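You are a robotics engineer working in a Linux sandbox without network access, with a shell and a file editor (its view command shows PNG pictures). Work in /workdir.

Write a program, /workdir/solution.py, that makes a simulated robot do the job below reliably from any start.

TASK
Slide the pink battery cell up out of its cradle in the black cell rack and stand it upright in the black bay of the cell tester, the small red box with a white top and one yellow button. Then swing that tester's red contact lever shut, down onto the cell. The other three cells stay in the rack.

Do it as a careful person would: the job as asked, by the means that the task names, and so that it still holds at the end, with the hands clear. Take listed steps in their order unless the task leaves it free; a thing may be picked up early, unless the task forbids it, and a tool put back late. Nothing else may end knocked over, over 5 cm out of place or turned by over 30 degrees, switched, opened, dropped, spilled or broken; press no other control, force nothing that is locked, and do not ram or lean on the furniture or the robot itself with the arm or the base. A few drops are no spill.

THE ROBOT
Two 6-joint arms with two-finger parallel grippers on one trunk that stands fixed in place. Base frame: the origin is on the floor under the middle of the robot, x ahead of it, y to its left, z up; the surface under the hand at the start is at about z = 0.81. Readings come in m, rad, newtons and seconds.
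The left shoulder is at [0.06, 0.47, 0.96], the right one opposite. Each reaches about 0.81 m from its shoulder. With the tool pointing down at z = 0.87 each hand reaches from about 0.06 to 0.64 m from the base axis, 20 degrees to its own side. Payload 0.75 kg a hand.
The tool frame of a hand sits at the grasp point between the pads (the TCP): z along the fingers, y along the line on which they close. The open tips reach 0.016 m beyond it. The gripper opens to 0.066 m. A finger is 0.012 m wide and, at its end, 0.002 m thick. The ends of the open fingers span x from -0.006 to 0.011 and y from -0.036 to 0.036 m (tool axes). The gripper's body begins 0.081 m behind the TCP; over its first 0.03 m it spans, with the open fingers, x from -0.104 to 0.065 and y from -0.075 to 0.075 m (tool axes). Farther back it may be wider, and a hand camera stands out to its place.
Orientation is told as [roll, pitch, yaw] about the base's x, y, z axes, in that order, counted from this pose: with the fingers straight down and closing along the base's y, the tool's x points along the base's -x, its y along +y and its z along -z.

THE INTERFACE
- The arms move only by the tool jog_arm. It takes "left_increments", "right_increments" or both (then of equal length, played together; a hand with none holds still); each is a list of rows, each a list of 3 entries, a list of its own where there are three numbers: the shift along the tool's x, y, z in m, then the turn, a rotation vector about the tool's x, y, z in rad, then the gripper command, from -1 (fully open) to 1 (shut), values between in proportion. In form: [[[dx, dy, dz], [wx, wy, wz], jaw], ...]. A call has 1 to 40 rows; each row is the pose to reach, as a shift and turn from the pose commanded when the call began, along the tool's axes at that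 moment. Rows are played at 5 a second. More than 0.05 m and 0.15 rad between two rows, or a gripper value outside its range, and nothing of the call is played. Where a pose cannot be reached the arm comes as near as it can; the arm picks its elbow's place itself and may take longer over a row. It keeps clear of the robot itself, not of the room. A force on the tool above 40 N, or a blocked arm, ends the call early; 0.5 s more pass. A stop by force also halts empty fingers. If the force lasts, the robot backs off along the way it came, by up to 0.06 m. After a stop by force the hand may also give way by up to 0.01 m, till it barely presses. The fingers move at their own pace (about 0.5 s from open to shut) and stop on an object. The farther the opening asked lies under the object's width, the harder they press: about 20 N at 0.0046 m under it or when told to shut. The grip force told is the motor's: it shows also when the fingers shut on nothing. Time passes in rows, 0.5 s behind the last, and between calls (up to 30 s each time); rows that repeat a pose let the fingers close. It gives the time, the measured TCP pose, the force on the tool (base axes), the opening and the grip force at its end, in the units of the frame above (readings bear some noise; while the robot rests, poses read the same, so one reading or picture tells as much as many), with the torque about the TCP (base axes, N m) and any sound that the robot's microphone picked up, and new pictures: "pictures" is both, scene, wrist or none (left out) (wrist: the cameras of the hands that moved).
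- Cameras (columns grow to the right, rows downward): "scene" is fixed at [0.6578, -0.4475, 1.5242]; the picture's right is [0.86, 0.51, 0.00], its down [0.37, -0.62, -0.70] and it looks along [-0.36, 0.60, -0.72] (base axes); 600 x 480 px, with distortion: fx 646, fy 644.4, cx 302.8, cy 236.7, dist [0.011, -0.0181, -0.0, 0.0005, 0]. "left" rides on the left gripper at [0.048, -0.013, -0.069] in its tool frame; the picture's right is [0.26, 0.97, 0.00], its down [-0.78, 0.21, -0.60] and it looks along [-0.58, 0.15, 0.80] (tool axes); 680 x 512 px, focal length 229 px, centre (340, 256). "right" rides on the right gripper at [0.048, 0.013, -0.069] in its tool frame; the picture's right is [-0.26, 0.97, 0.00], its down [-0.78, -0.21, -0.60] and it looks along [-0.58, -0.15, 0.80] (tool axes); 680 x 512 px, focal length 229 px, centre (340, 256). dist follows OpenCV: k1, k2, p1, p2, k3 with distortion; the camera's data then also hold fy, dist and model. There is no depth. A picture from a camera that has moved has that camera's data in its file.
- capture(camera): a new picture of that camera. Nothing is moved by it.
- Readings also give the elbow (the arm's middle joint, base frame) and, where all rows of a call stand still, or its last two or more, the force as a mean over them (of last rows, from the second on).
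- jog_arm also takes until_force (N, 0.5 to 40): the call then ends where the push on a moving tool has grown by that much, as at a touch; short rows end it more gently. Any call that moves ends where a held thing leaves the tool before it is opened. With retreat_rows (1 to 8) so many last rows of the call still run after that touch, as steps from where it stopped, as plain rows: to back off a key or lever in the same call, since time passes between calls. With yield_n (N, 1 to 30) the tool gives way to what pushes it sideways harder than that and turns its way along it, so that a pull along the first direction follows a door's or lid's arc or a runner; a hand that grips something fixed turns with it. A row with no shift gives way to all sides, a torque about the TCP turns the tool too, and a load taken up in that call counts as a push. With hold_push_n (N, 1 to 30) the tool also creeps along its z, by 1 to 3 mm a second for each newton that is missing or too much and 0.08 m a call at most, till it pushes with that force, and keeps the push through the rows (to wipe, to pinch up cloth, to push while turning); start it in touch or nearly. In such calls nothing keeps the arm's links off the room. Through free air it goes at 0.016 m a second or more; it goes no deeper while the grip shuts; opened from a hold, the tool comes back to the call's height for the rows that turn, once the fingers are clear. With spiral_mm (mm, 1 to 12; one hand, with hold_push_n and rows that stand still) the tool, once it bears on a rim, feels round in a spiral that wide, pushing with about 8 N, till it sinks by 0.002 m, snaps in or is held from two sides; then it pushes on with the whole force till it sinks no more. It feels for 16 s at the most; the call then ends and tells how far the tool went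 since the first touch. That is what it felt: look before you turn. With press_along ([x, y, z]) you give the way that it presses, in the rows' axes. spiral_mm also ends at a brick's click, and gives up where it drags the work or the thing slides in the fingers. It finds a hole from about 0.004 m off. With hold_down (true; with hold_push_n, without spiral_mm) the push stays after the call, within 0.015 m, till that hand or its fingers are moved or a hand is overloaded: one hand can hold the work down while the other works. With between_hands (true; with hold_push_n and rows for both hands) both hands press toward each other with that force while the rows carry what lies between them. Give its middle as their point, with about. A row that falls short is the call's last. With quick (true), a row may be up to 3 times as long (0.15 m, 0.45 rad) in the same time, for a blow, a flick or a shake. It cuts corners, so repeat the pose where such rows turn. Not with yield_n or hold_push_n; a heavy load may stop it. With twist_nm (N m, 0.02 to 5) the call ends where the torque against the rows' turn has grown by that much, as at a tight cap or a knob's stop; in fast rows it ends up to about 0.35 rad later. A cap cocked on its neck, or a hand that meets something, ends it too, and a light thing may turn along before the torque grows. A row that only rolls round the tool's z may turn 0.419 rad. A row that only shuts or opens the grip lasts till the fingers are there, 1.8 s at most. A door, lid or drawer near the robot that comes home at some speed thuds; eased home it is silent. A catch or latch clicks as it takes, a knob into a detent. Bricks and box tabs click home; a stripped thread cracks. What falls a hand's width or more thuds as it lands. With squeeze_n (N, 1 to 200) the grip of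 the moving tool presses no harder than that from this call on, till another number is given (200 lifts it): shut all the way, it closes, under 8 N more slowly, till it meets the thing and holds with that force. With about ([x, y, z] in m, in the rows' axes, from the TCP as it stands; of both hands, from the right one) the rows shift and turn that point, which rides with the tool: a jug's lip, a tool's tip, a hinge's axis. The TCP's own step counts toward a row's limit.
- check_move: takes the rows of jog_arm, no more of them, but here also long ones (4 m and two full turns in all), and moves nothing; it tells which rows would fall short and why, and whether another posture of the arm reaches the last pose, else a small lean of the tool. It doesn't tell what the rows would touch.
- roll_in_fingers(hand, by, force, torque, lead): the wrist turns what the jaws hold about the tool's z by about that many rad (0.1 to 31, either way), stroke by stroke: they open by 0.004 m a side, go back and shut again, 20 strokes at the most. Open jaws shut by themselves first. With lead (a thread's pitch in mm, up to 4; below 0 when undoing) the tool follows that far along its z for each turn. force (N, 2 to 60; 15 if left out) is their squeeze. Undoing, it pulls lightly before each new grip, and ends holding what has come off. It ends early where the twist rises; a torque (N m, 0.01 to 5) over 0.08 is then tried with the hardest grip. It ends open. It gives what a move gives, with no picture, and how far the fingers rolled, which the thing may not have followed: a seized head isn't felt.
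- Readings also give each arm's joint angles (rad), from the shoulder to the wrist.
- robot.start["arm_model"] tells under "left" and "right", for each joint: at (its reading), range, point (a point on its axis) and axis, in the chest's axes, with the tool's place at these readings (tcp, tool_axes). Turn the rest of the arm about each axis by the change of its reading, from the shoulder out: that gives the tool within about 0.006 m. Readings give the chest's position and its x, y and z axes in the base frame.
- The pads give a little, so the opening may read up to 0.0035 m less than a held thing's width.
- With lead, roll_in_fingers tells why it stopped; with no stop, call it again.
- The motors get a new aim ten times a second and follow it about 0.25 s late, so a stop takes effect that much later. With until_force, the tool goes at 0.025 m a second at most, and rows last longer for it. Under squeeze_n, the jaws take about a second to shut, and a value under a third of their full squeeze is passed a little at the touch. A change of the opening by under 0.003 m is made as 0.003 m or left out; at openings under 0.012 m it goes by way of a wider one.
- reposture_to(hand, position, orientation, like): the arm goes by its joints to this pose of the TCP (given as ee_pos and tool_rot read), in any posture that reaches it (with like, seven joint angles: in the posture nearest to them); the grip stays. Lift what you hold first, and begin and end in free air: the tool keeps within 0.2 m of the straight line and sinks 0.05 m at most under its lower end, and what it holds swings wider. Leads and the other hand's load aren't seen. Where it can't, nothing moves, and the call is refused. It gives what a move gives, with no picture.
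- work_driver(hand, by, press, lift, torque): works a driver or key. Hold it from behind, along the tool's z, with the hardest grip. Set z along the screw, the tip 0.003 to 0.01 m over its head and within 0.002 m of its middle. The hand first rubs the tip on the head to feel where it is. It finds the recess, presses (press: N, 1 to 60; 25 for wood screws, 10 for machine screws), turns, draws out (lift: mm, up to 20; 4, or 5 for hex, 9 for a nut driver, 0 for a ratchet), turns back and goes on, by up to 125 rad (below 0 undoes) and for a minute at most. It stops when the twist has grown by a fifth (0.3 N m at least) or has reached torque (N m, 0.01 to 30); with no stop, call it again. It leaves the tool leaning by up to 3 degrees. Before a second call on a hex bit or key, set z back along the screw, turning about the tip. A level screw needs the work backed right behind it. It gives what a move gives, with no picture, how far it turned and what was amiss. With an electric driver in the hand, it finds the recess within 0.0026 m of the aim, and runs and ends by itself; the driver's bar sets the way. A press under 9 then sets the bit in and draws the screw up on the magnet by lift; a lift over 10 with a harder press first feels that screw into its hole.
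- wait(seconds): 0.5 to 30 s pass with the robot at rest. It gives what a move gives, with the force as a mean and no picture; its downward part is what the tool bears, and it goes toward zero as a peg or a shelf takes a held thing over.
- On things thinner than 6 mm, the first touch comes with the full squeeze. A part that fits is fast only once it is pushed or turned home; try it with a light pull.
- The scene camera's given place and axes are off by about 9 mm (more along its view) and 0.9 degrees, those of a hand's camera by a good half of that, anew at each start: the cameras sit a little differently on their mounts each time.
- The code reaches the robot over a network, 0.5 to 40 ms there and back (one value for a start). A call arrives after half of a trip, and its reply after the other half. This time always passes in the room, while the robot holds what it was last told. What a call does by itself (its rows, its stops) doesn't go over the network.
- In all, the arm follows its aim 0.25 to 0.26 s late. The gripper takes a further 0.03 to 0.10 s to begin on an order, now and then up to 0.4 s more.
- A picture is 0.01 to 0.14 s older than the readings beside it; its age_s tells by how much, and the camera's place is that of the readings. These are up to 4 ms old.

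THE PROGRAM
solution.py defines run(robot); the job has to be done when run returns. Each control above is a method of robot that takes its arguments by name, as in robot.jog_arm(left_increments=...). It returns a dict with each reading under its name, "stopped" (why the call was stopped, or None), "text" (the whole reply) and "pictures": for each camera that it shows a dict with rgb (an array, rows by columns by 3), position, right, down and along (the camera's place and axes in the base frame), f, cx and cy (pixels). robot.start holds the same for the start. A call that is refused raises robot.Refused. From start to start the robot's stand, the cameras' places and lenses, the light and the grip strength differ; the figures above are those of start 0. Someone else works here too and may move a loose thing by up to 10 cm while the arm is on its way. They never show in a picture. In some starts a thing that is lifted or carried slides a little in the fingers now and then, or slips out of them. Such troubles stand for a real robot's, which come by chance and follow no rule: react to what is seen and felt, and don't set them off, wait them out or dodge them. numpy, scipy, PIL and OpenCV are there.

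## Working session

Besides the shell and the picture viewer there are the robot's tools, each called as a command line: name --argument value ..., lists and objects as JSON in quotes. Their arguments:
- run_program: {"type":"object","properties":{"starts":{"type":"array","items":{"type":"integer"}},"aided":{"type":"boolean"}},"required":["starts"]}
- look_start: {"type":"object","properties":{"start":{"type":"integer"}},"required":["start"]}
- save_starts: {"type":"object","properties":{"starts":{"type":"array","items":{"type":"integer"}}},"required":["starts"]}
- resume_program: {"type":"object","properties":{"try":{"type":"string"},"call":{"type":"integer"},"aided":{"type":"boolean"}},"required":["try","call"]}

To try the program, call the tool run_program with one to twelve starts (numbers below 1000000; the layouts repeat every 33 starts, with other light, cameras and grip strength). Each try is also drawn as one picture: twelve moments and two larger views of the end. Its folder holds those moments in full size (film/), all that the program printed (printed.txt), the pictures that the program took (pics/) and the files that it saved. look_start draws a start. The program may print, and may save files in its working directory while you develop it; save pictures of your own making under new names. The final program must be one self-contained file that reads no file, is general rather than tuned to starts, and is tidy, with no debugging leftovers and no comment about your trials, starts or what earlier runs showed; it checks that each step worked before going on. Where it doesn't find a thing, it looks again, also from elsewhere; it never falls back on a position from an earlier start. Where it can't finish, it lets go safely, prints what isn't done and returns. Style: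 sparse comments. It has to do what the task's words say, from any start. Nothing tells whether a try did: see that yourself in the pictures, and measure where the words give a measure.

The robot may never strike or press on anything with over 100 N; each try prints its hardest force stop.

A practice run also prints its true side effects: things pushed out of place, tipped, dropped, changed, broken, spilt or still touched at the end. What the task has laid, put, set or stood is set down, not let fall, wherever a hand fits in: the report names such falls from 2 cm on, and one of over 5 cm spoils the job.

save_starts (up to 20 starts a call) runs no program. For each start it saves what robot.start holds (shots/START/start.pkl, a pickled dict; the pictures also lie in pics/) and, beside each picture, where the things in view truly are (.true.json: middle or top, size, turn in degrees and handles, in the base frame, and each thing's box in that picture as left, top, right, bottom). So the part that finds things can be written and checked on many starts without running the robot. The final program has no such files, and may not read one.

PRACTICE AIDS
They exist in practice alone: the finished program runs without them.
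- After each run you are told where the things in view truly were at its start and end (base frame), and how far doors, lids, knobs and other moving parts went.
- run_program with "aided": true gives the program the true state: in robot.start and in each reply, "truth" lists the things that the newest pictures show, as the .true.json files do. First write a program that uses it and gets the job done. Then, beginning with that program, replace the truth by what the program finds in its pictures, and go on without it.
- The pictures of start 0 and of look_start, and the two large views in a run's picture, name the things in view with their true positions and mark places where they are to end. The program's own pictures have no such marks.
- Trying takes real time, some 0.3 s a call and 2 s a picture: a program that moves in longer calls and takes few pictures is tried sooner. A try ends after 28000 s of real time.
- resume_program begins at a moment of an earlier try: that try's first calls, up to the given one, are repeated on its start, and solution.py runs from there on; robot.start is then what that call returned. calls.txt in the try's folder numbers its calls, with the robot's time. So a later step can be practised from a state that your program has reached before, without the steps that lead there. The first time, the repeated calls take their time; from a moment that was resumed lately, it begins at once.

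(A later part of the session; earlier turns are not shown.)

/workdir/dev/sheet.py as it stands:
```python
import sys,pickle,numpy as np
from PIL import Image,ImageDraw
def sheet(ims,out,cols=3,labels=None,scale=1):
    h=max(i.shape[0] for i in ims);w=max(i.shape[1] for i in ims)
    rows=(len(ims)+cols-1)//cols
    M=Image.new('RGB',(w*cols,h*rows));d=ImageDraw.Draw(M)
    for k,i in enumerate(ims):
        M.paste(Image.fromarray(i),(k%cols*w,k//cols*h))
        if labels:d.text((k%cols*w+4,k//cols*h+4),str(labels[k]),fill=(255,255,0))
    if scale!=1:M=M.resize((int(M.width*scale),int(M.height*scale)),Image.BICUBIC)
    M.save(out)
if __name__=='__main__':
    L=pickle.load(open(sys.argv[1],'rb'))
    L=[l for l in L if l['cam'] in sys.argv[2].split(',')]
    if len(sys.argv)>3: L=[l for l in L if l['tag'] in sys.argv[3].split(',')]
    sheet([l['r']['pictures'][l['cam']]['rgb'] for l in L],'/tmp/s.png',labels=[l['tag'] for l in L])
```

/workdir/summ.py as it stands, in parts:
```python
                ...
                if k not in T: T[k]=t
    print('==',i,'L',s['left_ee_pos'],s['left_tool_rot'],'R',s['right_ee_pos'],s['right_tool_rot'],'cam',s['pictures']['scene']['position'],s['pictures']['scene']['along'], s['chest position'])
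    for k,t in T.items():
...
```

View /tmp/s.png

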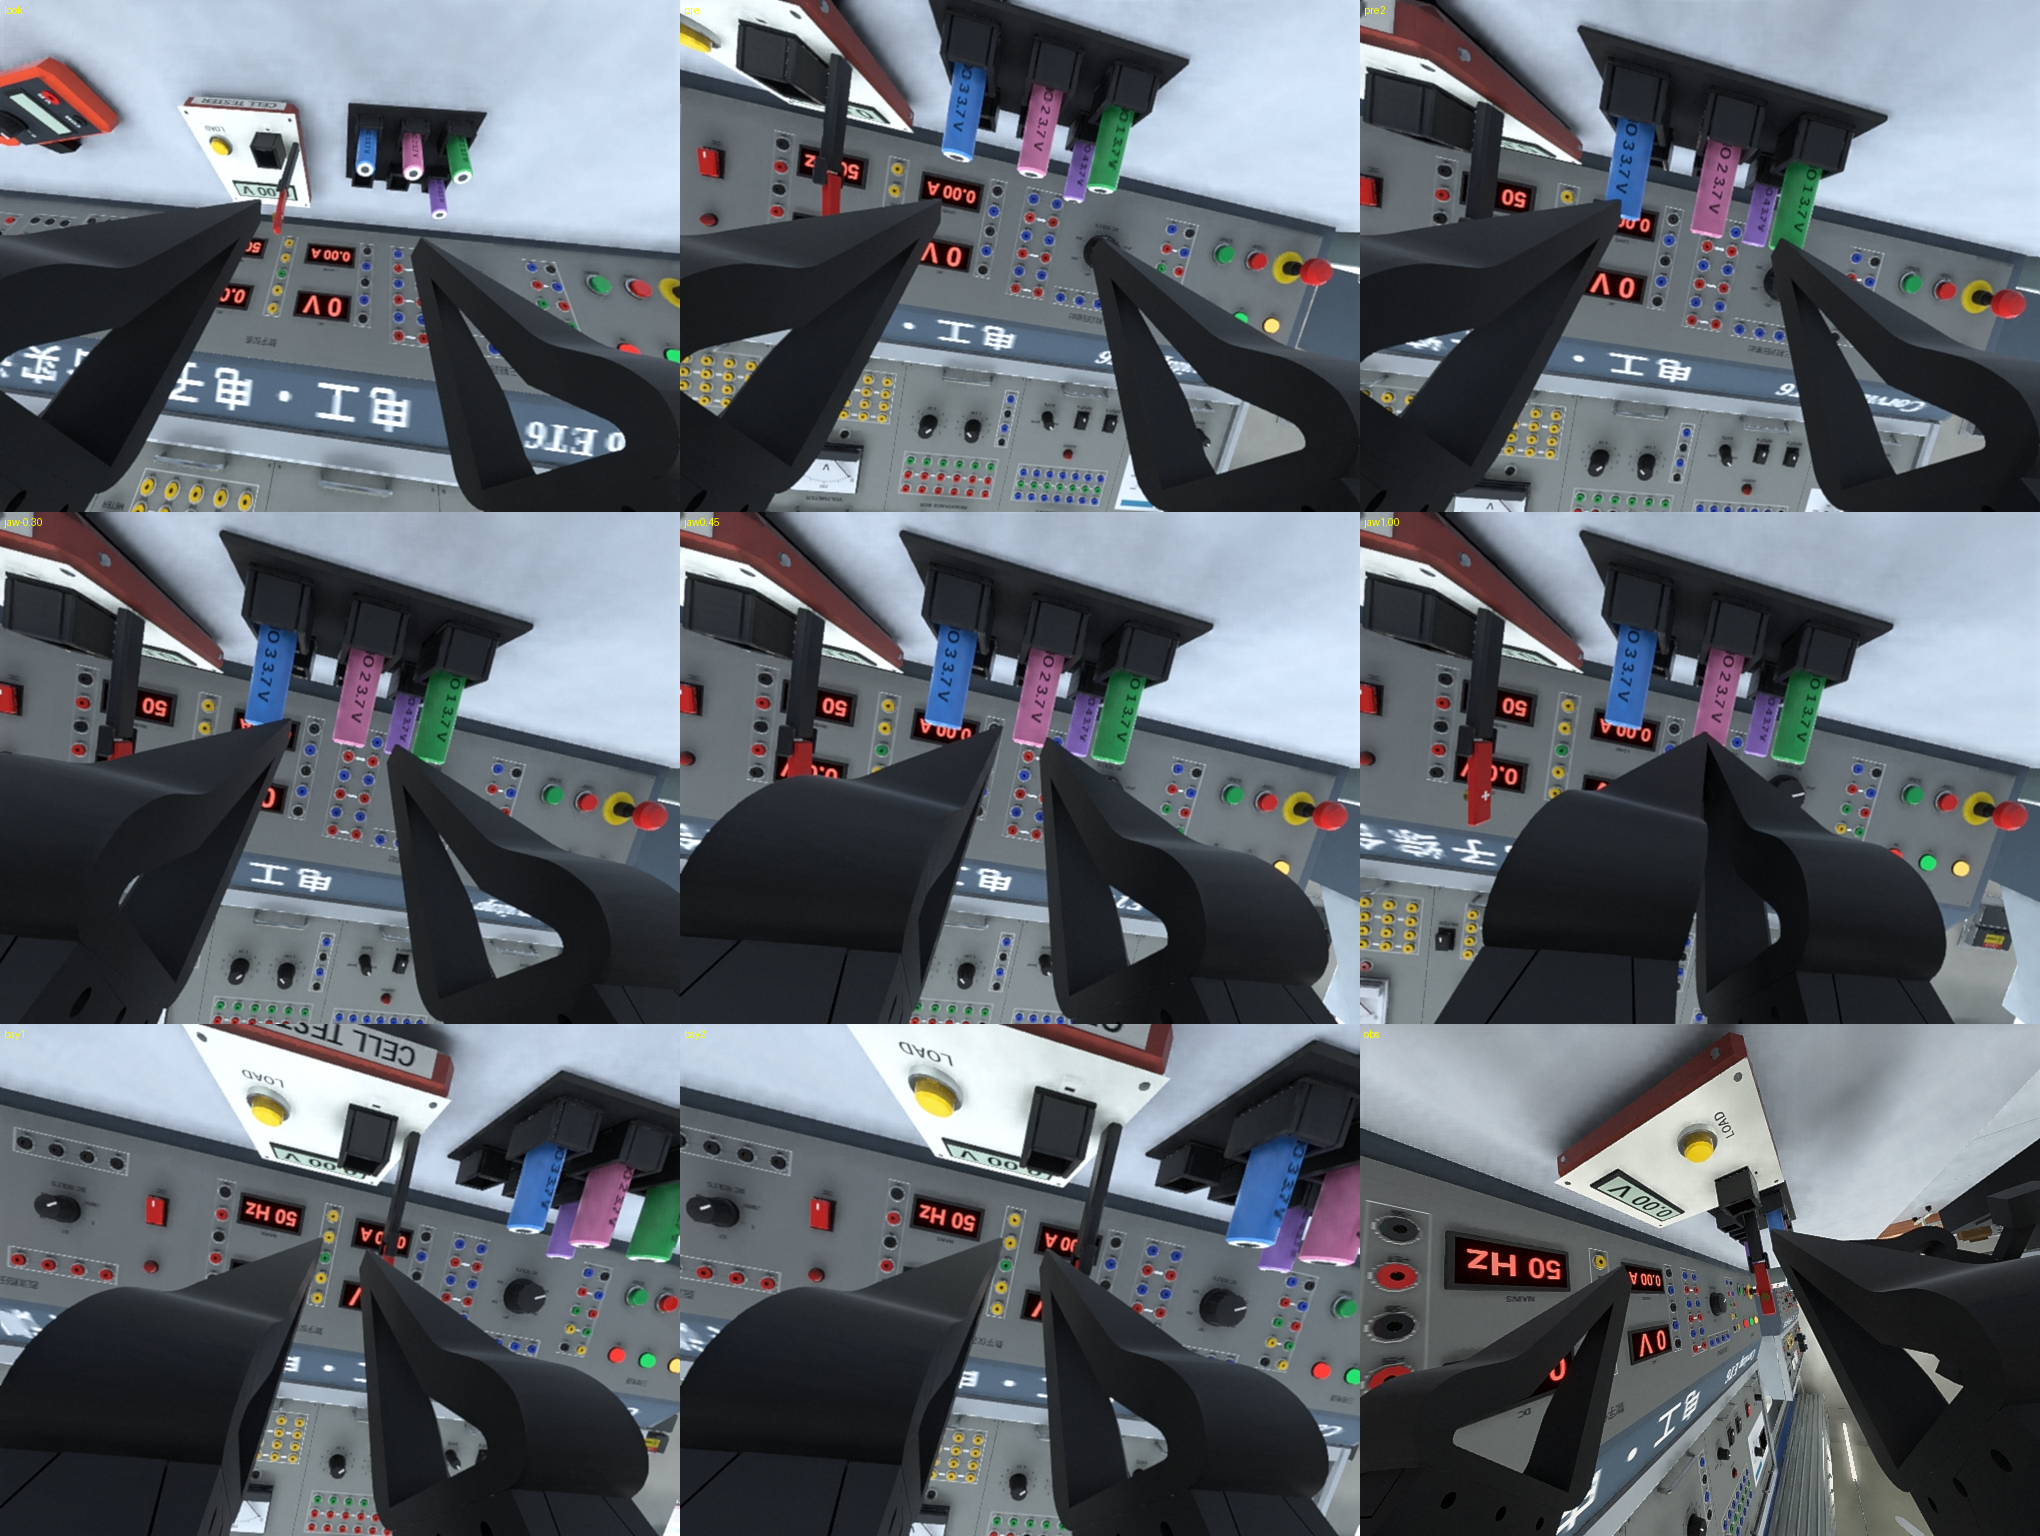

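```bash
cd /workdir; python3 - <<'E'
import pickle,sys
sys.path.insert(0,'dev')
from sheet import sheet
import cv2
L=pickle.load(open('runs/003_start2/log.pkl','rb'))
L=[l for l in L if l['cam']=='scene' and l['tag'] in('pre2','bay2','obs','look')]
sheet([cv2.resize(l['r']['pictures']['scene']['rgb'][120:480,180:600],None,fx=2,fy=2,interpolation=cv2.INTER_CUBIC) for l in L],'/tmp/s.png',cols=2)
E
```

```text
(no output)
```

View /tmp/s.png

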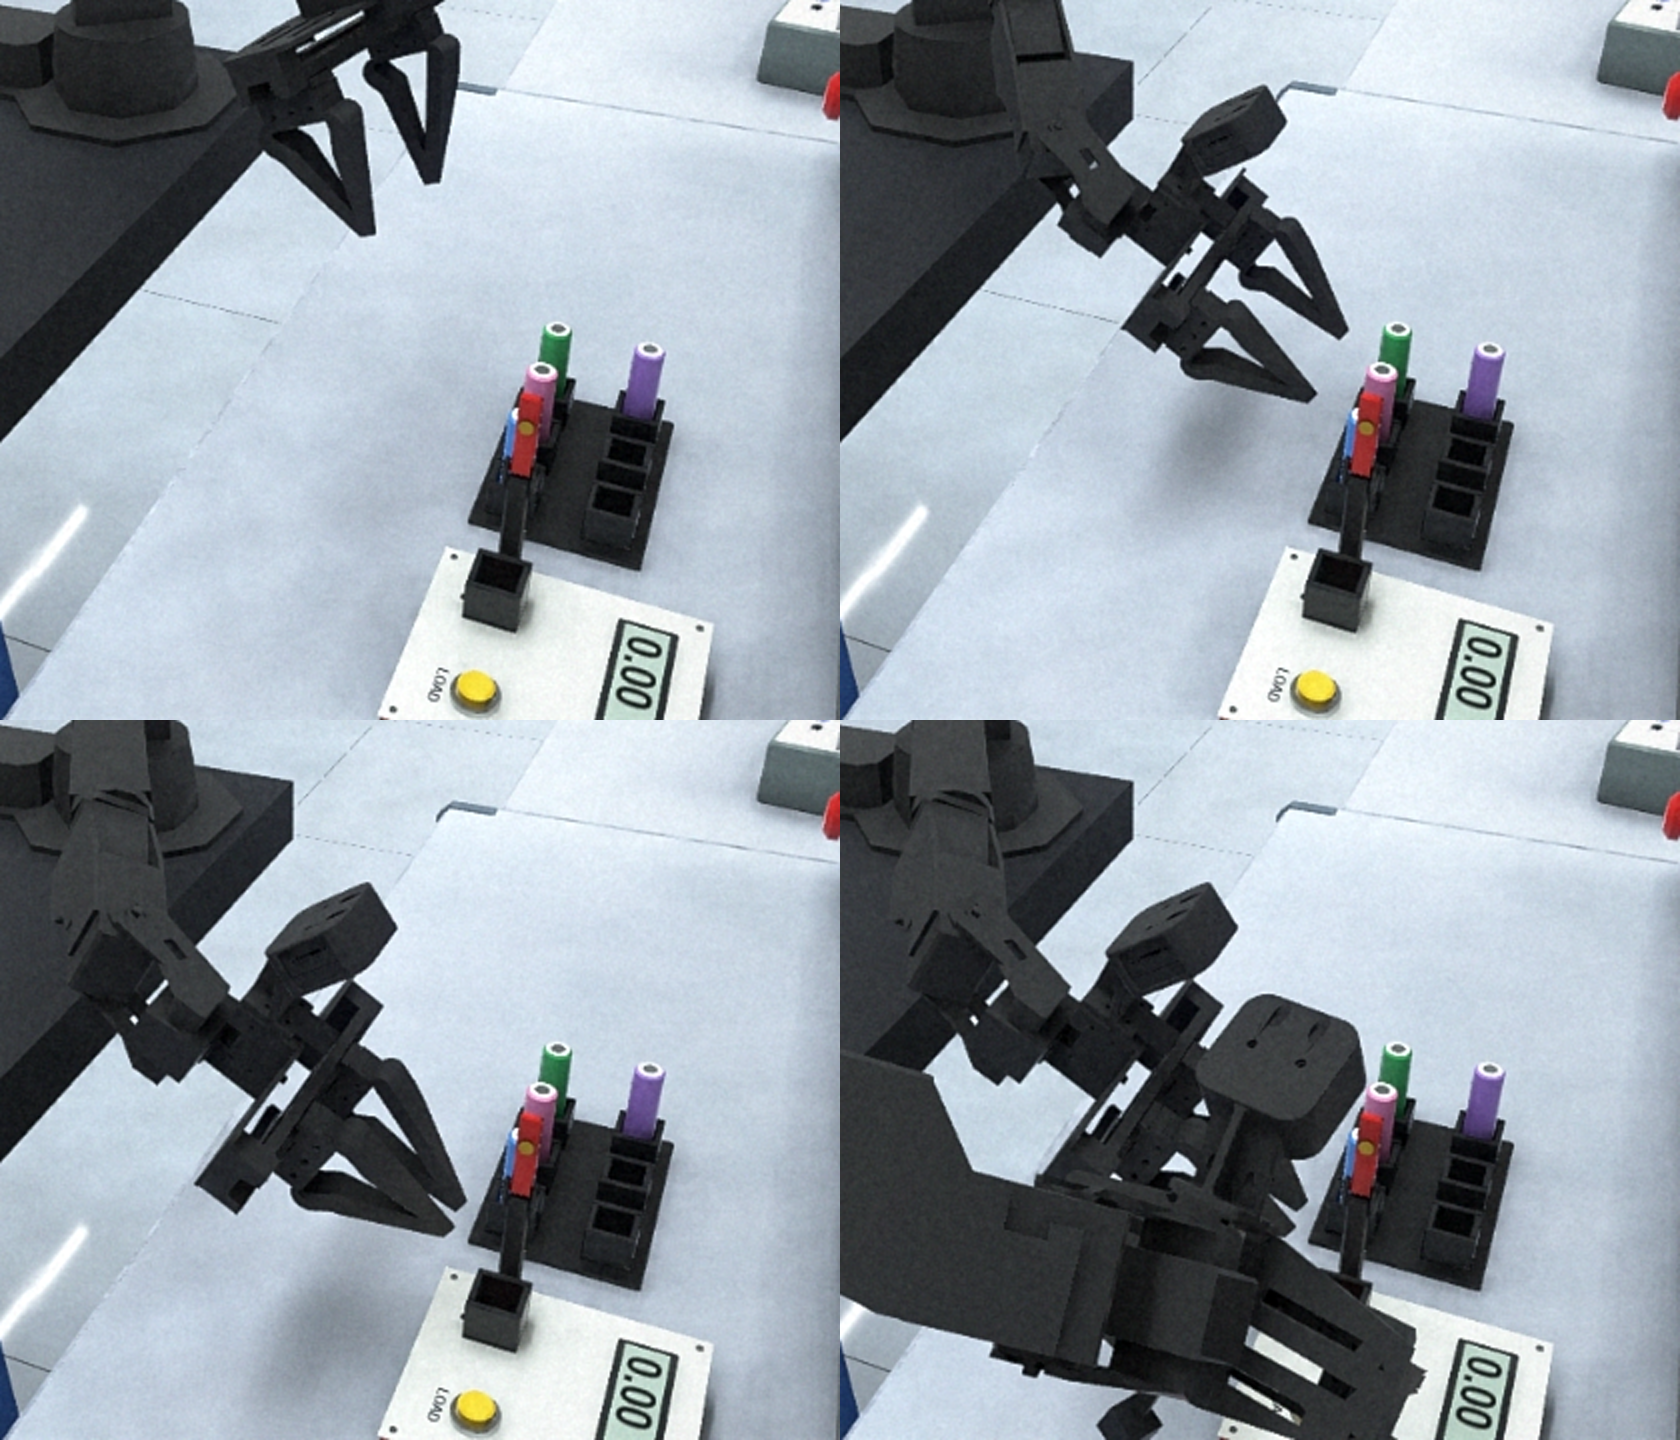

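```bash
cd /workdir; python3 - <<'E'
import pickle,sys,cv2,numpy as np
sys.path.insert(0,'dev')
from sheet import sheet
L=pickle.load(open('runs/003_start2/log.pkl','rb'))
g=lambda t,c:[l for l in L if l['tag']==t and l['cam']==c][0]['r']['pictures'][c]['rgb']
def z(a,x0,y0,w,h,k):
    a=cv2.resize(a[y0:y0+h,x0:x0+w],None,fx=k,fy=k,interpolation=cv2.INTER_CUBIC)
    return (255*(a/255.)**.55).astype(np.uint8)
sheet([z(g('bay2','left'),190,0,310,250,3),z(g('obs','right'),190,0,310,300,3),z(g('jaw1.00','left'),0,60,310,260,3),z(g('pre','left'),230,0,310,250,3)],'/tmp/s.png',cols=2)
E
```

```text
(no output)
```

View /tmp/s.png

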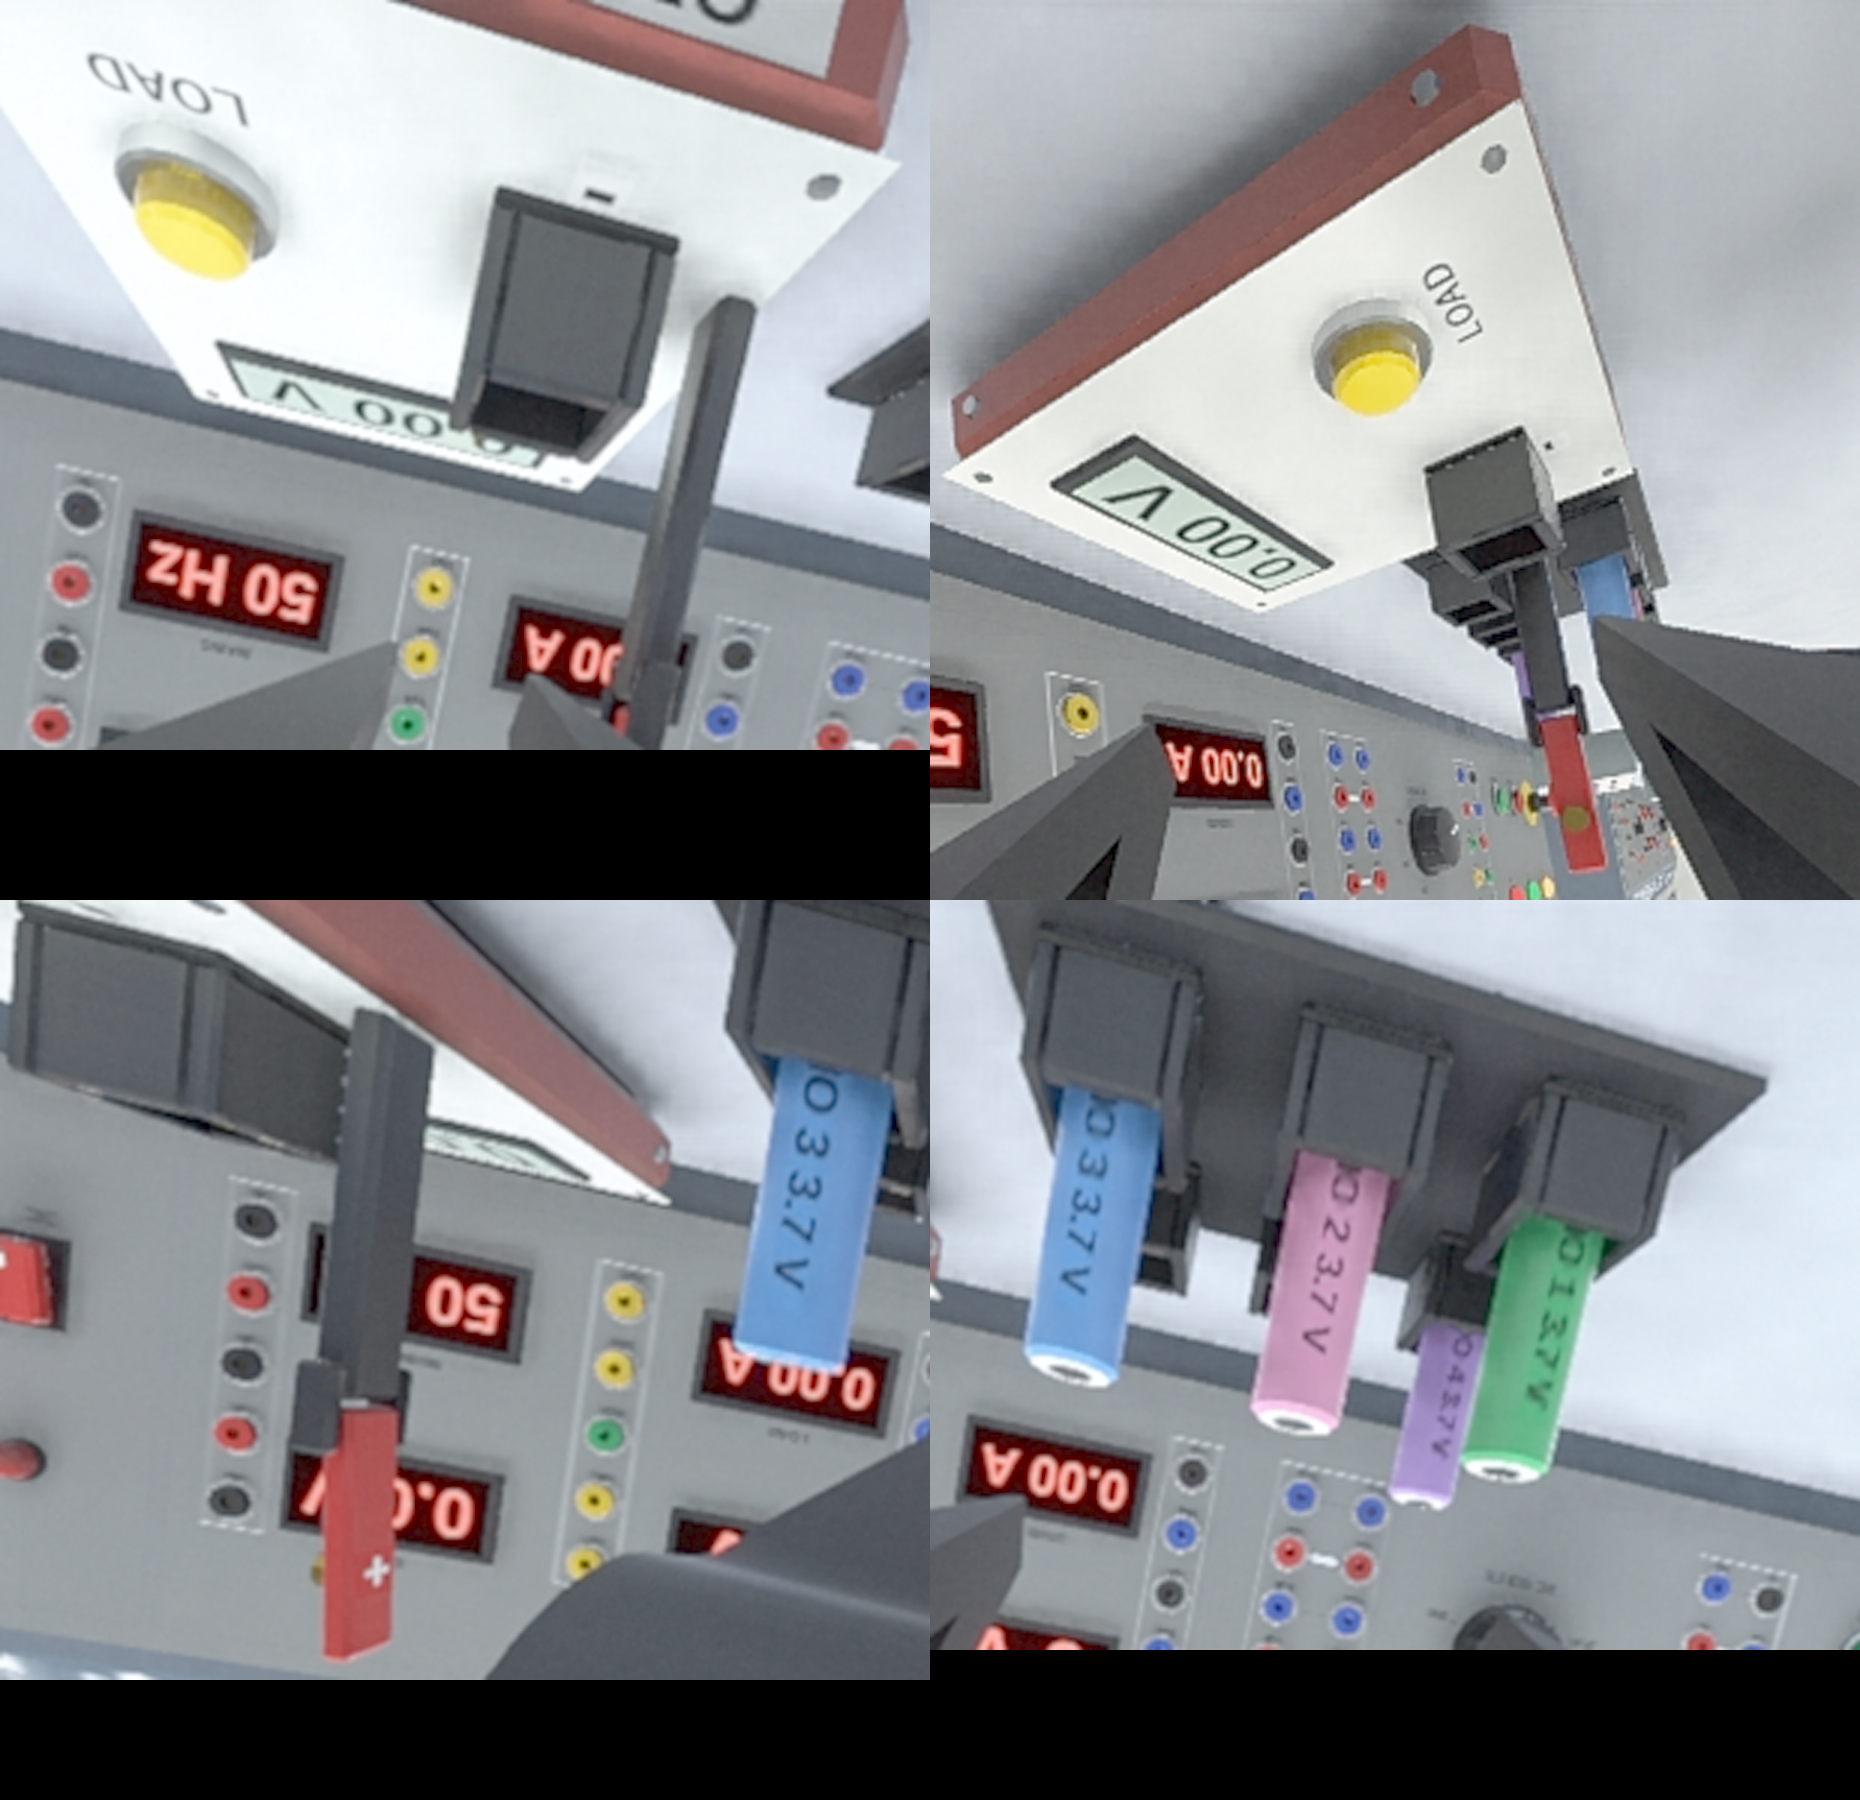

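```bash
cd /workdir; cat > dev/vis.py <<'E'
import numpy as np, cv2
from scipy.spatial.transform import Rotation as Rot

COLOUR = dict(desk=(175, 178, 185), white=(240, 240, 228), red=(120, 35, 30), black=(25, 25, 27), glass=(190, 215, 195),
              yellow=(240, 205, 20), steel=(130, 130, 130), pink=(200, 105, 160), lever=(185, 35, 35), wall=(110, 112, 115))


def pose(R=np.eye(3), p=(0, 0, 0)):
    T = np.eye(4)
    T[:3, :3], T[:3, 3] = R, p
    return T


def apply(T, P):
    return P @ T[:3, :3].T + T[:3, 3]


inv = np.linalg.inv


def turn(w):
    return Rot.from_rotvec(w).as_matrix()


def box(x0, x1, y0, y1, z0, z1):
    return np.array([[x, y, z] for x in (x0, x1) for y in (y0, y1) for z in (z0, z1)])


def lathe(x, y, profile, n=32):
    a = np.arange(n) * 2 * np.pi / n
    return np.vstack([np.c_[x + r * np.cos(a), y + r * np.sin(a), np.full(n, z)] for r, z in profile])


class View:
    def __init__(s, pic):
        s.rgb = np.ascontiguousarray(pic['rgb']).astype(np.float32)
        s.h, s.w = s.rgb.shape[:2]
        s.f = np.array([pic['f'], pic.get('fy', pic['f'])])
        s.c = np.array([pic['cx'], pic['cy']]) - .5
        s.k = np.array(pic.get('dist', np.zeros(5)), float)
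        s.T = pose(Rot.from_matrix(np.c_[pic['right'], pic['down'], pic['along']]).as_matrix(), pic['position'])

    def project(s, P):
        q = P[:, :2] / np.maximum(P[:, 2:], 1e-3)
        r2 = np.minimum((q * q).sum(1, keepdims=True), 1)
        return q * (1 + s.k[0] * r2 + s.k[1] * r2 * r2) * s.f + s.c

    def at(s, uv):
        uv = uv.astype(np.float32)
        flat = uv.reshape(-1, uv.shape[-2], 2)
        out = cv2.remap(s.rgb, flat[..., 0], flat[..., 1], cv2.INTER_CUBIC, borderMode=cv2.BORDER_REPLICATE)
        return out.reshape(uv.shape[:-1] + (3,))


def draw(view, solids, T):
    """Label picture and outline of convex solids (vertices, colour, layer), back to front."""
    eye = inv(T)[:2, 3]
    order = sorted(range(len(solids)), key=lambda i: (solids[i][2], -np.linalg.norm(solids[i][0][:, :2].mean(0) - eye)))
    label = np.full((view.h, view.w), -1, np.int32)
    hulls = {}
    for i in order:
        P = apply(T, solids[i][0])
        if P[:, 2].min() < .004:
            continue
        uv = view.project(P)
        hulls[i] = cv2.convexHull(uv.astype(np.float32), returnPoints=False).ravel()
        cv2.fillConvexPoly(label, np.round(uv[hulls[i]] * 16).astype(np.int32), i, shift=4)
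    return label, hulls, np.argsort(order)


def outline(view, solids, T, gap=3., hidden=None, clear=2.2):
    label, hulls, rank = draw(view, solids, T)
    names = [s[1] for s in solids] + ['desk']
    out = []
    for i, hull in hulls.items():
        if names[i] not in COLOUR:
            continue
        V = solids[i][0]
        P = apply(T, V[hull])
        uv = view.project(P)
        d = np.roll(uv, -1, 0) - uv
        length = np.linalg.norm(d, axis=1) + 1e-9
        start = np.cumsum(length) - length
        s = np.arange(gap / 2, min(length.sum(), 6000), gap)
        e = np.searchsorted(start, s, 'right') - 1
        e2 = (e + 1) % len(hull)
        t = (s - start[e]) / length[e]
        t = t * P[e, 2] / (t * P[e, 2] + (1 - t) * P[e2, 2])
        X = V[hull[e]] * (1 - t[:, None]) + V[hull[e2]] * t[:, None]
        x = view.project(apply(T, X))
        n = np.c_[d[e, 1], -d[e, 0]] / length[e, None]
        n *= np.sign(((x - uv.mean(0)) * n).sum(1))[:, None]
        ok = (x > 5).all(1) & (x < [view.w - 6, view.h - 6]).all(1)
        look = lambda img, k: img[tuple(np.clip(np.round(x + k * n).astype(int), 0, [view.w - 1, view.h - 1]).T[::-1])]
        outer = look(label, clear + .5)
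        ok &= (look(label, -clear + .5) == i) & (outer != i) & ((outer < 0) | (rank[outer] < rank[i]))
        ok &= look(label, 1.6) == outer
        if hidden is not None:
            ok &= ~look(hidden, 0)
        for j in np.nonzero(ok)[0]:
            other = names[outer[j]]
            if other in COLOUR and other != names[i]:
                out.append((X[j], x[j], n[j], np.subtract(COLOUR[names[i]], COLOUR[other]), i, outer[j], hull[e[j]], hull[e2[j]], t[j]))
    return [np.array(c) for c in zip(*out)] if len(out) > 5 else None


def find_edges(view, x, n, step, reach):
    """Offset along n of the nearest strong change of colour that runs the expected way."""
    s = np.arange(-reach - 1.5, reach + 1.6, .5)
    along = np.c_[-n[:, 1], n[:, 0]]
    prof = sum(view.at(x[:, None] + s[None, :, None] * n[:, None] + k * along[:, None]) for k in (-1, 0, 1)) / 3
    d = prof[:, :-4] - prof[:, 4:]
    s = s[2:-2]
    u = step / np.linalg.norm(step, axis=1, keepdims=True)
    g = np.linalg.norm(d, axis=2) * (np.einsum('ijk,ik->ij', d, u) > 0)
    peak = (g[:, 1:-1] >= g[:, :-2]) & (g[:, 1:-1] > g[:, 2:])
    merit = peak * np.sqrt(g[:, 1:-1]) * np.exp(-.5 * (s[1:-1] / reach) ** 2)
    k = merit.argmax(1) + 1
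    r = np.arange(len(x))
    a, b, c = g[r, k - 1], g[r, k], g[r, k + 1]
    off = s[k] + .25 * (a - c) / np.minimum(a - 2 * b + c, -1e-6)
    return np.clip(off, -reach - 1, reach + 1), np.clip((b - 8) / 30, 0, 1) * (merit.max(1) > 0), d[r, k]


def fit(view, solids, T0, sigma, reaches=(8, 6, 4, 3, 2, 2), hidden=None, T=None, centre=None):
    """Pose of the solids in the camera frame; sigma: doubt about T0 (shift, turn) in the solids' axes."""
    T = T0.copy() if T is None else T.copy()
    W = 1 / np.asarray(sigma, float)
    share = 0
    for reach in reaches:
        o = outline(view, solids, T, hidden=hidden)
        if o is None:
            return T, 0
        X, x, n, step = o[:4]
        off, weight, _ = find_edges(view, x, n, step, reach)
        seen = x + off[:, None] * n
        for it in range(4):
            res = lambda M: ((view.project(apply(M, X)) - seen) * n).sum(1)
            r = res(T)
            J = np.stack([(res(T @ pose(turn(d[3:]), d[:3])) - r) / 1e-5 for d in np.eye(6) * 1e-5], 1)
            scale = max(.4, reach / (2 + 1.5 * it))
            w = weight / (1 + (r / scale) ** 2) ** 2 / (2 * scale) ** 2
            D = inv(T0) @ T
            prior = np.r_[D[:3, 3], Rot.from_matrix(D[:3, :3]).as_rotvec()]
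            d = -np.linalg.solve(J.T @ (J * w[:, None]) + np.diag(W * W), J.T @ (w * r) + W * W * prior)
            T = T @ pose(turn(d[3:]), d[:3])
        share = np.mean((np.abs(r) < .8) & (weight > .15))
    return T, share


def overlay(view, solids, T, k=3, hidden=None, pad=15, gamma=.7):
    o = outline(view, solids, T, gap=1.5, hidden=hidden)
    img = (255 * (view.rgb / 255) ** gamma).astype(np.uint8)
    img = cv2.resize(img, None, fx=k, fy=k, interpolation=cv2.INTER_CUBIC)
    if o is None: return img
    for p in o[1]:
        cv2.circle(img, tuple(np.round((p + .5) * k - .5).astype(int)), 1 if k > 2 else 0, (0, 255, 0), -1)
    lo = np.maximum(o[1].min(0) - pad, 0).astype(int) * k; hi = (o[1].max(0) + pad).astype(int) * k
    return img[lo[1]:hi[1], lo[0]:hi[0]]
E
cat > dev/model.py <<'E'
from vis import *
D0=dict(px=.068,py=.058,pz=.0295,bx=.07,by=.06,bc=.004,bz=.028,bz0=.002,bayx=.013,bayy=.013,bayz=.052,postx=.005,posty=.003,
  dx0=.022,dx1=.056,dy=.04,dz=.0315,fr=.003,btr=.008,btz=.038,ringr=.011,ringz=.032,scx=.062,scy=.052,scr=.002,
  rx=.05,ry=.07,rz=.005,cx=.013,cy=.013,cz=.027,cr=.009,ctop=.071,cb=.001,cbz=.001,lx=.005,lt=.002,l0=-.003,l1=.042,l2=-.002)
def tester(d,lever=True):
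    g=type('g',(),d)
    c=g.bc
    body=np.vstack([box(-g.bx,g.bx,-g.by+c,g.by-c,g.bz0,g.bz),box(-g.bx+c,g.bx-c,-g.by,g.by,g.bz0,g.bz)])
    S=[(body,'red',0),(box(-g.px,g.px,-g.py,g.py,g.pz-.0003,g.pz),'white',1),
       (box(g.dx0,g.dx1,-g.dy,g.dy,g.pz,g.dz),'black',2),(box(g.dx0+g.fr,g.dx1-g.fr,-g.dy+g.fr,g.dy-g.fr,g.dz-.0001,g.dz),'glass',3),
       (lathe(-.03,-.032,[(g.ringr,g.pz),(g.ringr,g.ringz)]),'hide',3),
       (lathe(-.03,-.032,[(g.btr,g.ringz),(g.btr,g.btz-.001),(g.btr-.001,g.btz)]),'yellow',4),
       (box(-.035-g.bayx,-.035+g.bayx,.028-g.bayy,.028+g.bayy,g.pz,g.bayz),'black',4),
       (box(-.035-g.postx,-.035+g.postx,.056-g.posty,.056+g.posty,g.pz,.094),'black',4)]
    S+=[(lathe(a*g.scx,b*g.scy,[(g.scr,g.pz),(g.scr,g.pz+.0005)],12),'steel',2) for a in(-1,1) for b in(-1,1)]
    if lever:
        V=box(-g.lx,g.lx,-g.l1,-g.l0,g.l2,g.lt)@turn([-np.radians(95),0,0]).T+[-.035,.056,.099]
        S.append((V,'lever',4.1))
        S.append((box(-.0435,-.0265,.051,.061,.092,.104),'hide',4.2))
    return S
def cell(d,x,y,z,name='pink',layer=4):
    g=type('g',(),d)
    return (lathe(x,y,[(g.cr,z),(g.cr,g.ctop-g.cbz),(g.cr-g.cb,g.ctop)]),name,layer)
COLOUR.update(blue=(80,140,215),green=(40,150,75),purple=(140,90,200))
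def rack(d):
    g=type('g',(),d)
    S=[(box(-g.rx,g.rx,-g.ry,g.ry,0,g.rz),'black',0)]
    for x in(-.028,.028):
        for y in(-.046,0,.046): S.append((box(x-g.cx,x+g.cx,y-g.cy,y+g.cy,g.rz,g.cz),'black',1))
    for (x,y),n in {(-.028,0):'pink',(-.028,-.046):'blue',(-.028,.046):'green',(.028,.046):'purple'}.items():
        S.append(cell(d,x,y,g.cz+.004,n))
        S.append((lathe(x,y,[(g.cr+.001,g.cz-.003),(g.cr+.001,g.cz+.005)]),'hide',5))
    return S
def both(d):
    return tester(d)+[(v+[-.02,.18,0],n,l) for v,n,l in rack(d)]
E
cat > dev/t1.py <<'E'
import sys,pickle,json;sys.path.insert(0,'/workdir/dev')
from model import *
from sheet import sheet
def ty(i):
    for c in('scene','left','right'):
        for t in json.load(open(f'/workdir/shots/{i}/pics/000_{c}.true.json'))['things']:
            if t['name']=='cell tester':return t['centre'][1]
def coarse(v,S,T,R=30):
    o=outline(v,S,T);x,n,step=o[1:4]
    b=cv2.GaussianBlur(v.rgb,(0,0),1.5);best=(-1e9,)
    u=step/np.linalg.norm(step,axis=1,keepdims=True)
    def at(p):
        p=np.clip(np.round(p).astype(int),0,[v.w-1,v.h-1]);return b[p[:,1],p[:,0]]
    for dx in range(-R,R+1,2):
        for dy in range(-R,R+1,2):
            s=np.clip(((at(x+[dx,dy]-2*n)-at(x+[dx,dy]+2*n))*u).sum(1),-60,60).mean()
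            if s>best[0]:best=(s,dx,dy)
    return pose(turn([-best[2]/v.f[0],best[1]/v.f[0],0]))@T
if __name__=='__main__':
    data=[];ims=[]
    S=both(D0)
    for i in range(33):
        s=pickle.load(open(f'/workdir/shots/{i}/start.pkl','rb'));v=View(s['pictures']['scene'])
        T0=inv(v.T)@pose(p=[.57,ty(i),.81])
        T=coarse(v,S,T0)
        T,sh=fit(v,S,T,[.02]*3+[.03]*3,reaches=(5,4,3,3,2,2))
        print(i,round(sh,2),np.round((v.T@T)[:3,3],3))
        data.append((s['pictures']['scene'],T,'scene%d'%i))
        if i in(0,1,13,17):ims.append(overlay(v,S,T,k=4))
    pickle.dump(data,open('/workdir/dev/scenefits.pkl','wb'))
    sheet(ims,'/tmp/s.png',cols=2,scale=.8)
E
time python3 dev/t1.py
```

```text
0 0.52 [ 0.578 -0.105  0.804]
1 0.71 [ 0.55  -0.029  0.822]
2 0.67 [ 0.588 -0.047  0.806]
3 0.47 [ 0.582 -0.096  0.813]
4 0.64 [0.572 0.001 0.818]
5 0.61 [ 0.581 -0.053  0.825]
6 0.55 [ 0.55  -0.106  0.797]
7 0.55 [ 0.572 -0.01   0.815]
8 0.6 [ 0.574 -0.041  0.803]
9 0.63 [ 0.575 -0.084  0.798]
10 0.59 [0.585 0.018 0.8  ]
11 0.64 [ 0.587 -0.076  0.828]
12 0.54 [ 0.564 -0.11   0.813]
13 0.46 [0.569 0.012 0.808]
14 0.55 [ 0.568 -0.032  0.822]
15 0.5 [ 0.571 -0.1    0.817]
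16 0.67 [0.574 0.008 0.805]
17 0.56 [ 0.56  -0.058  0.813]
18 0.64 [ 0.57  -0.052  0.814]
19 0.6 [ 0.58  -0.042  0.794]
20 0.55 [ 0.563 -0.059  0.823]
21 0.63 [ 0.575 -0.034  0.802]
22 0.56 [ 0.576 -0.055  0.826]
23 0.5 [ 0.569 -0.038  0.813]
24 0.72 [ 0.564 -0.048  0.823]
25 0.61 [ 0.556 -0.063  0.813]
26 0.56 [ 0.578 -0.037  0.808]
27 0.52 [ 0.563 -0.047  0.823]
28 0.58 [ 0.573 -0.067  0.821]
29 0.58 [ 0.573 -0.044  0.81 ]
30 0.64 [ 0.603 -0.053  0.834]
31 0.57 [ 0.574 -0.054  0.804]
32 0.53 [ 0.57  -0.052  0.81 ]
real	0m5.178s
user	0m4.991s
sys	0m0.277s
```

View /tmp/s.png

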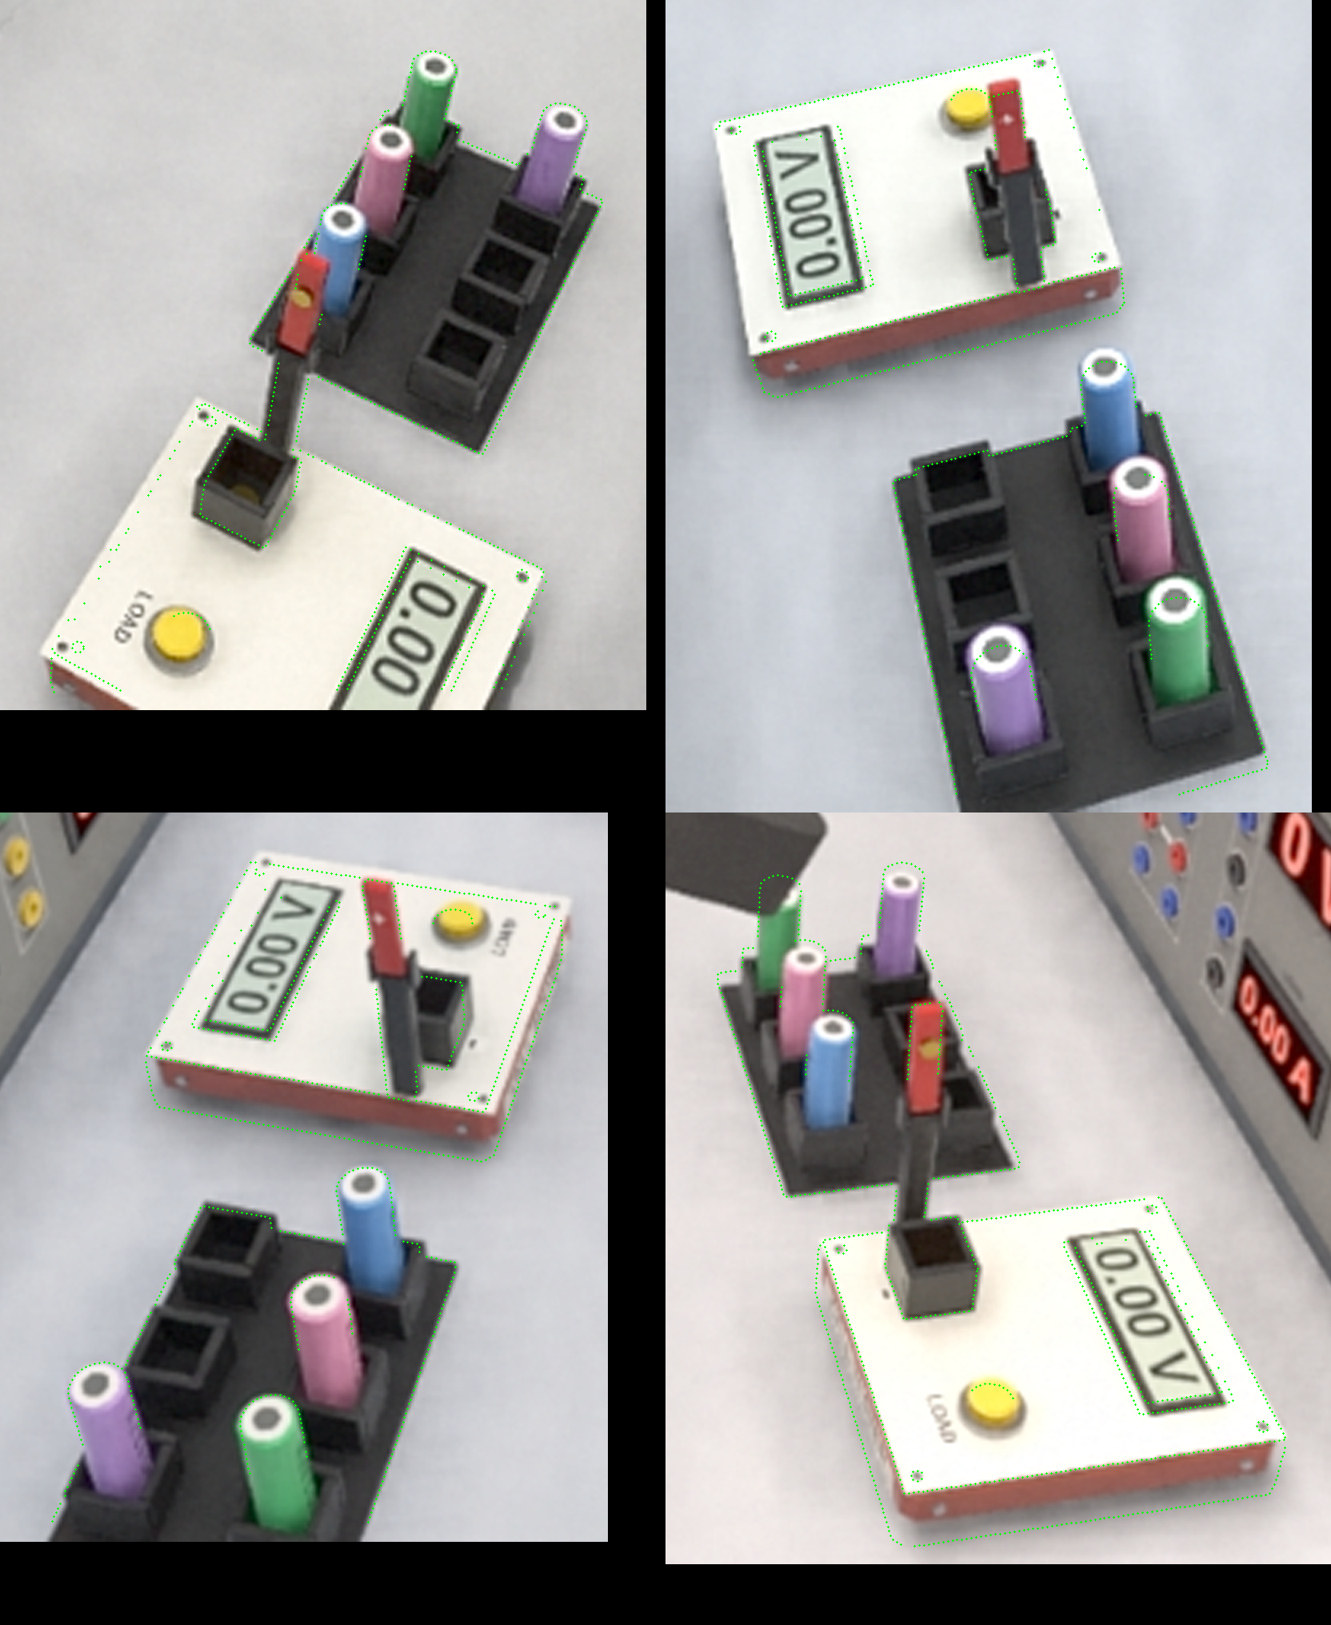

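```bash
cd /workdir; cat > dev/ba.py <<'E'
import sys,pickle,json;sys.path.insert(0,'/workdir/dev')
from model import *
from sheet import sheet
from t1 import coarse
def ba(data,d,keys,build,rounds,verbose=True,prior=.003):
    views=[View(x[0]) for x in data];Ts=[x[1] for x in data];hid=[x[3] if len(x)>3 else None for x in data]
    dinit=dict(d)
    for reach in rounds:
        S=build(d);Sd=[build({**d,k:d[k]+1e-5}) for k in keys]
        off=np.cumsum([0]+[len(s[0]) for s in S]);V=np.vstack([s[0] for s in S])
        dV=np.stack([(np.vstack([s[0] for s in Sk])-V)/1e-5 for Sk in Sd],-1)
        H=np.eye(len(keys))/prior**2;b=np.array([d[k]-dinit[k] for k in keys])/prior**2;keep=[];shs=[]
        for i,v in enumerate(views):
            Ts[i],sh=fit(v,S,Ts[i],[.05]*3+[.1]*3,reaches=(reach,max(2,reach-1)),hidden=hid[i]);shs.append(sh)
            T=Ts[i];X,x,n,step,si,so,e1,e2,t=outline(v,S,T,hidden=hid[i])
            o,wt,_=find_edges(v,x,n,step,reach);seen=x+o[:,None]*n
            res=lambda M,X=X:((v.project(apply(M,X))-seen)*n).sum(1)
            r=res(T)
            Jp=np.stack([(res(T@pose(turn(q[3:]),q[:3]))-r)/1e-5 for q in np.eye(6)*1e-5],1)
            Jx=np.stack([(res(T,X+q)-r)/1e-5 for q in np.eye(3)*1e-5],1)
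            dX=dV[off[si]+e1]*(1-t)[:,None,None]+dV[off[si]+e2]*t[:,None,None]
            Jd=np.einsum('ij,ijk->ik',Jx,dX)
            w=wt/(1+(r/max(.5,reach/3))**2)**2
            A=Jp.T@(Jp*w[:,None])+np.eye(6)*1;B=Jp.T@(Jd*w[:,None])
            H+=Jd.T@(Jd*w[:,None])-B.T@np.linalg.solve(A,B);b+=Jd.T@(w*r)-B.T@np.linalg.solve(A,Jp.T@(w*r))
        st=-np.linalg.solve(H,b)
        for k,s in zip(keys,st):d[k]+=s
    if verbose:
        sd=np.sqrt(np.diag(np.linalg.inv(H)))
        print('share',np.round(shs,2));print(' '.join('%s=%.2f(%.2f)'%(k,d[k]*1e3,s*1e3) for k,s in zip(keys,sd)))
    return d,Ts
if __name__=='__main__':
    data=pickle.load(open('/workdir/dev/scenefits.pkl','rb'))
    d=dict(D0,px=.07,py=.06,bz0=.008,dx0=.026,dx1=.056,scx=.064,scy=.054,bayx=.014,bayy=.014)
    keys=[k for k in d if k not in('ringr','ringz','ctop','bc','cb','cbz')]
    d,Ts=ba(data,d,keys,both,[5,5,4,4,3,3,3,2,2,2,2])
    pickle.dump(([(a[0],T,a[2]) for a,T in zip(data,Ts)],d),open('/workdir/dev/scenefits2.pkl','wb'))
    sheet([overlay(View(data[i][0]),both(d),Ts[i],k=4) for i in (0,1,13,17)],'/tmp/s.png',cols=2,scale=.8)
E
time python3 dev/ba.py
```

```text
share [0.95 0.96 0.95 0.96 0.96 0.94 0.95 0.94 0.96 0.98 0.97 0.91 0.85 0.94
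 0.97 0.93 0.97 0.95 0.97 0.97 0.98 0.97 0.93 0.94 0.97 0.94 0.97 0.95
 0.98 0.96 0.89 0.82 0.98]
px=70.04(0.06) py=60.05(0.04) pz=27.66(0.14) bx=68.52(0.15) by=60.21(0.21) bz=28.00(3.00) bz0=10.12(0.36) bayx=13.87(0.06) bayy=13.77(0.10) bayz=51.46(0.25) postx=5.49(0.13) posty=1.93(0.42) dx0=25.31(0.06) dx1=54.54(0.07) dy=43.32(0.07) dz=30.17(0.17) fr=3.43(0.05) btr=12.10(0.08) btz=29.03(0.33) scx=63.96(0.12) scy=53.86(0.12) scr=1.64(0.08) rx=49.65(0.06) ry=69.35(0.12) rz=2.45(0.33) cx=13.84(0.11) cy=14.11(0.24) cz=25.31(0.35) cr=9.19(0.05) lx=5.20(0.10) lt=3.55(0.42) l0=-3.00(3.00) l1=42.51(0.44) l2=-0.51(0.33)
real	0m15.791s
user	0m15.688s
sys	0m0.229s
```

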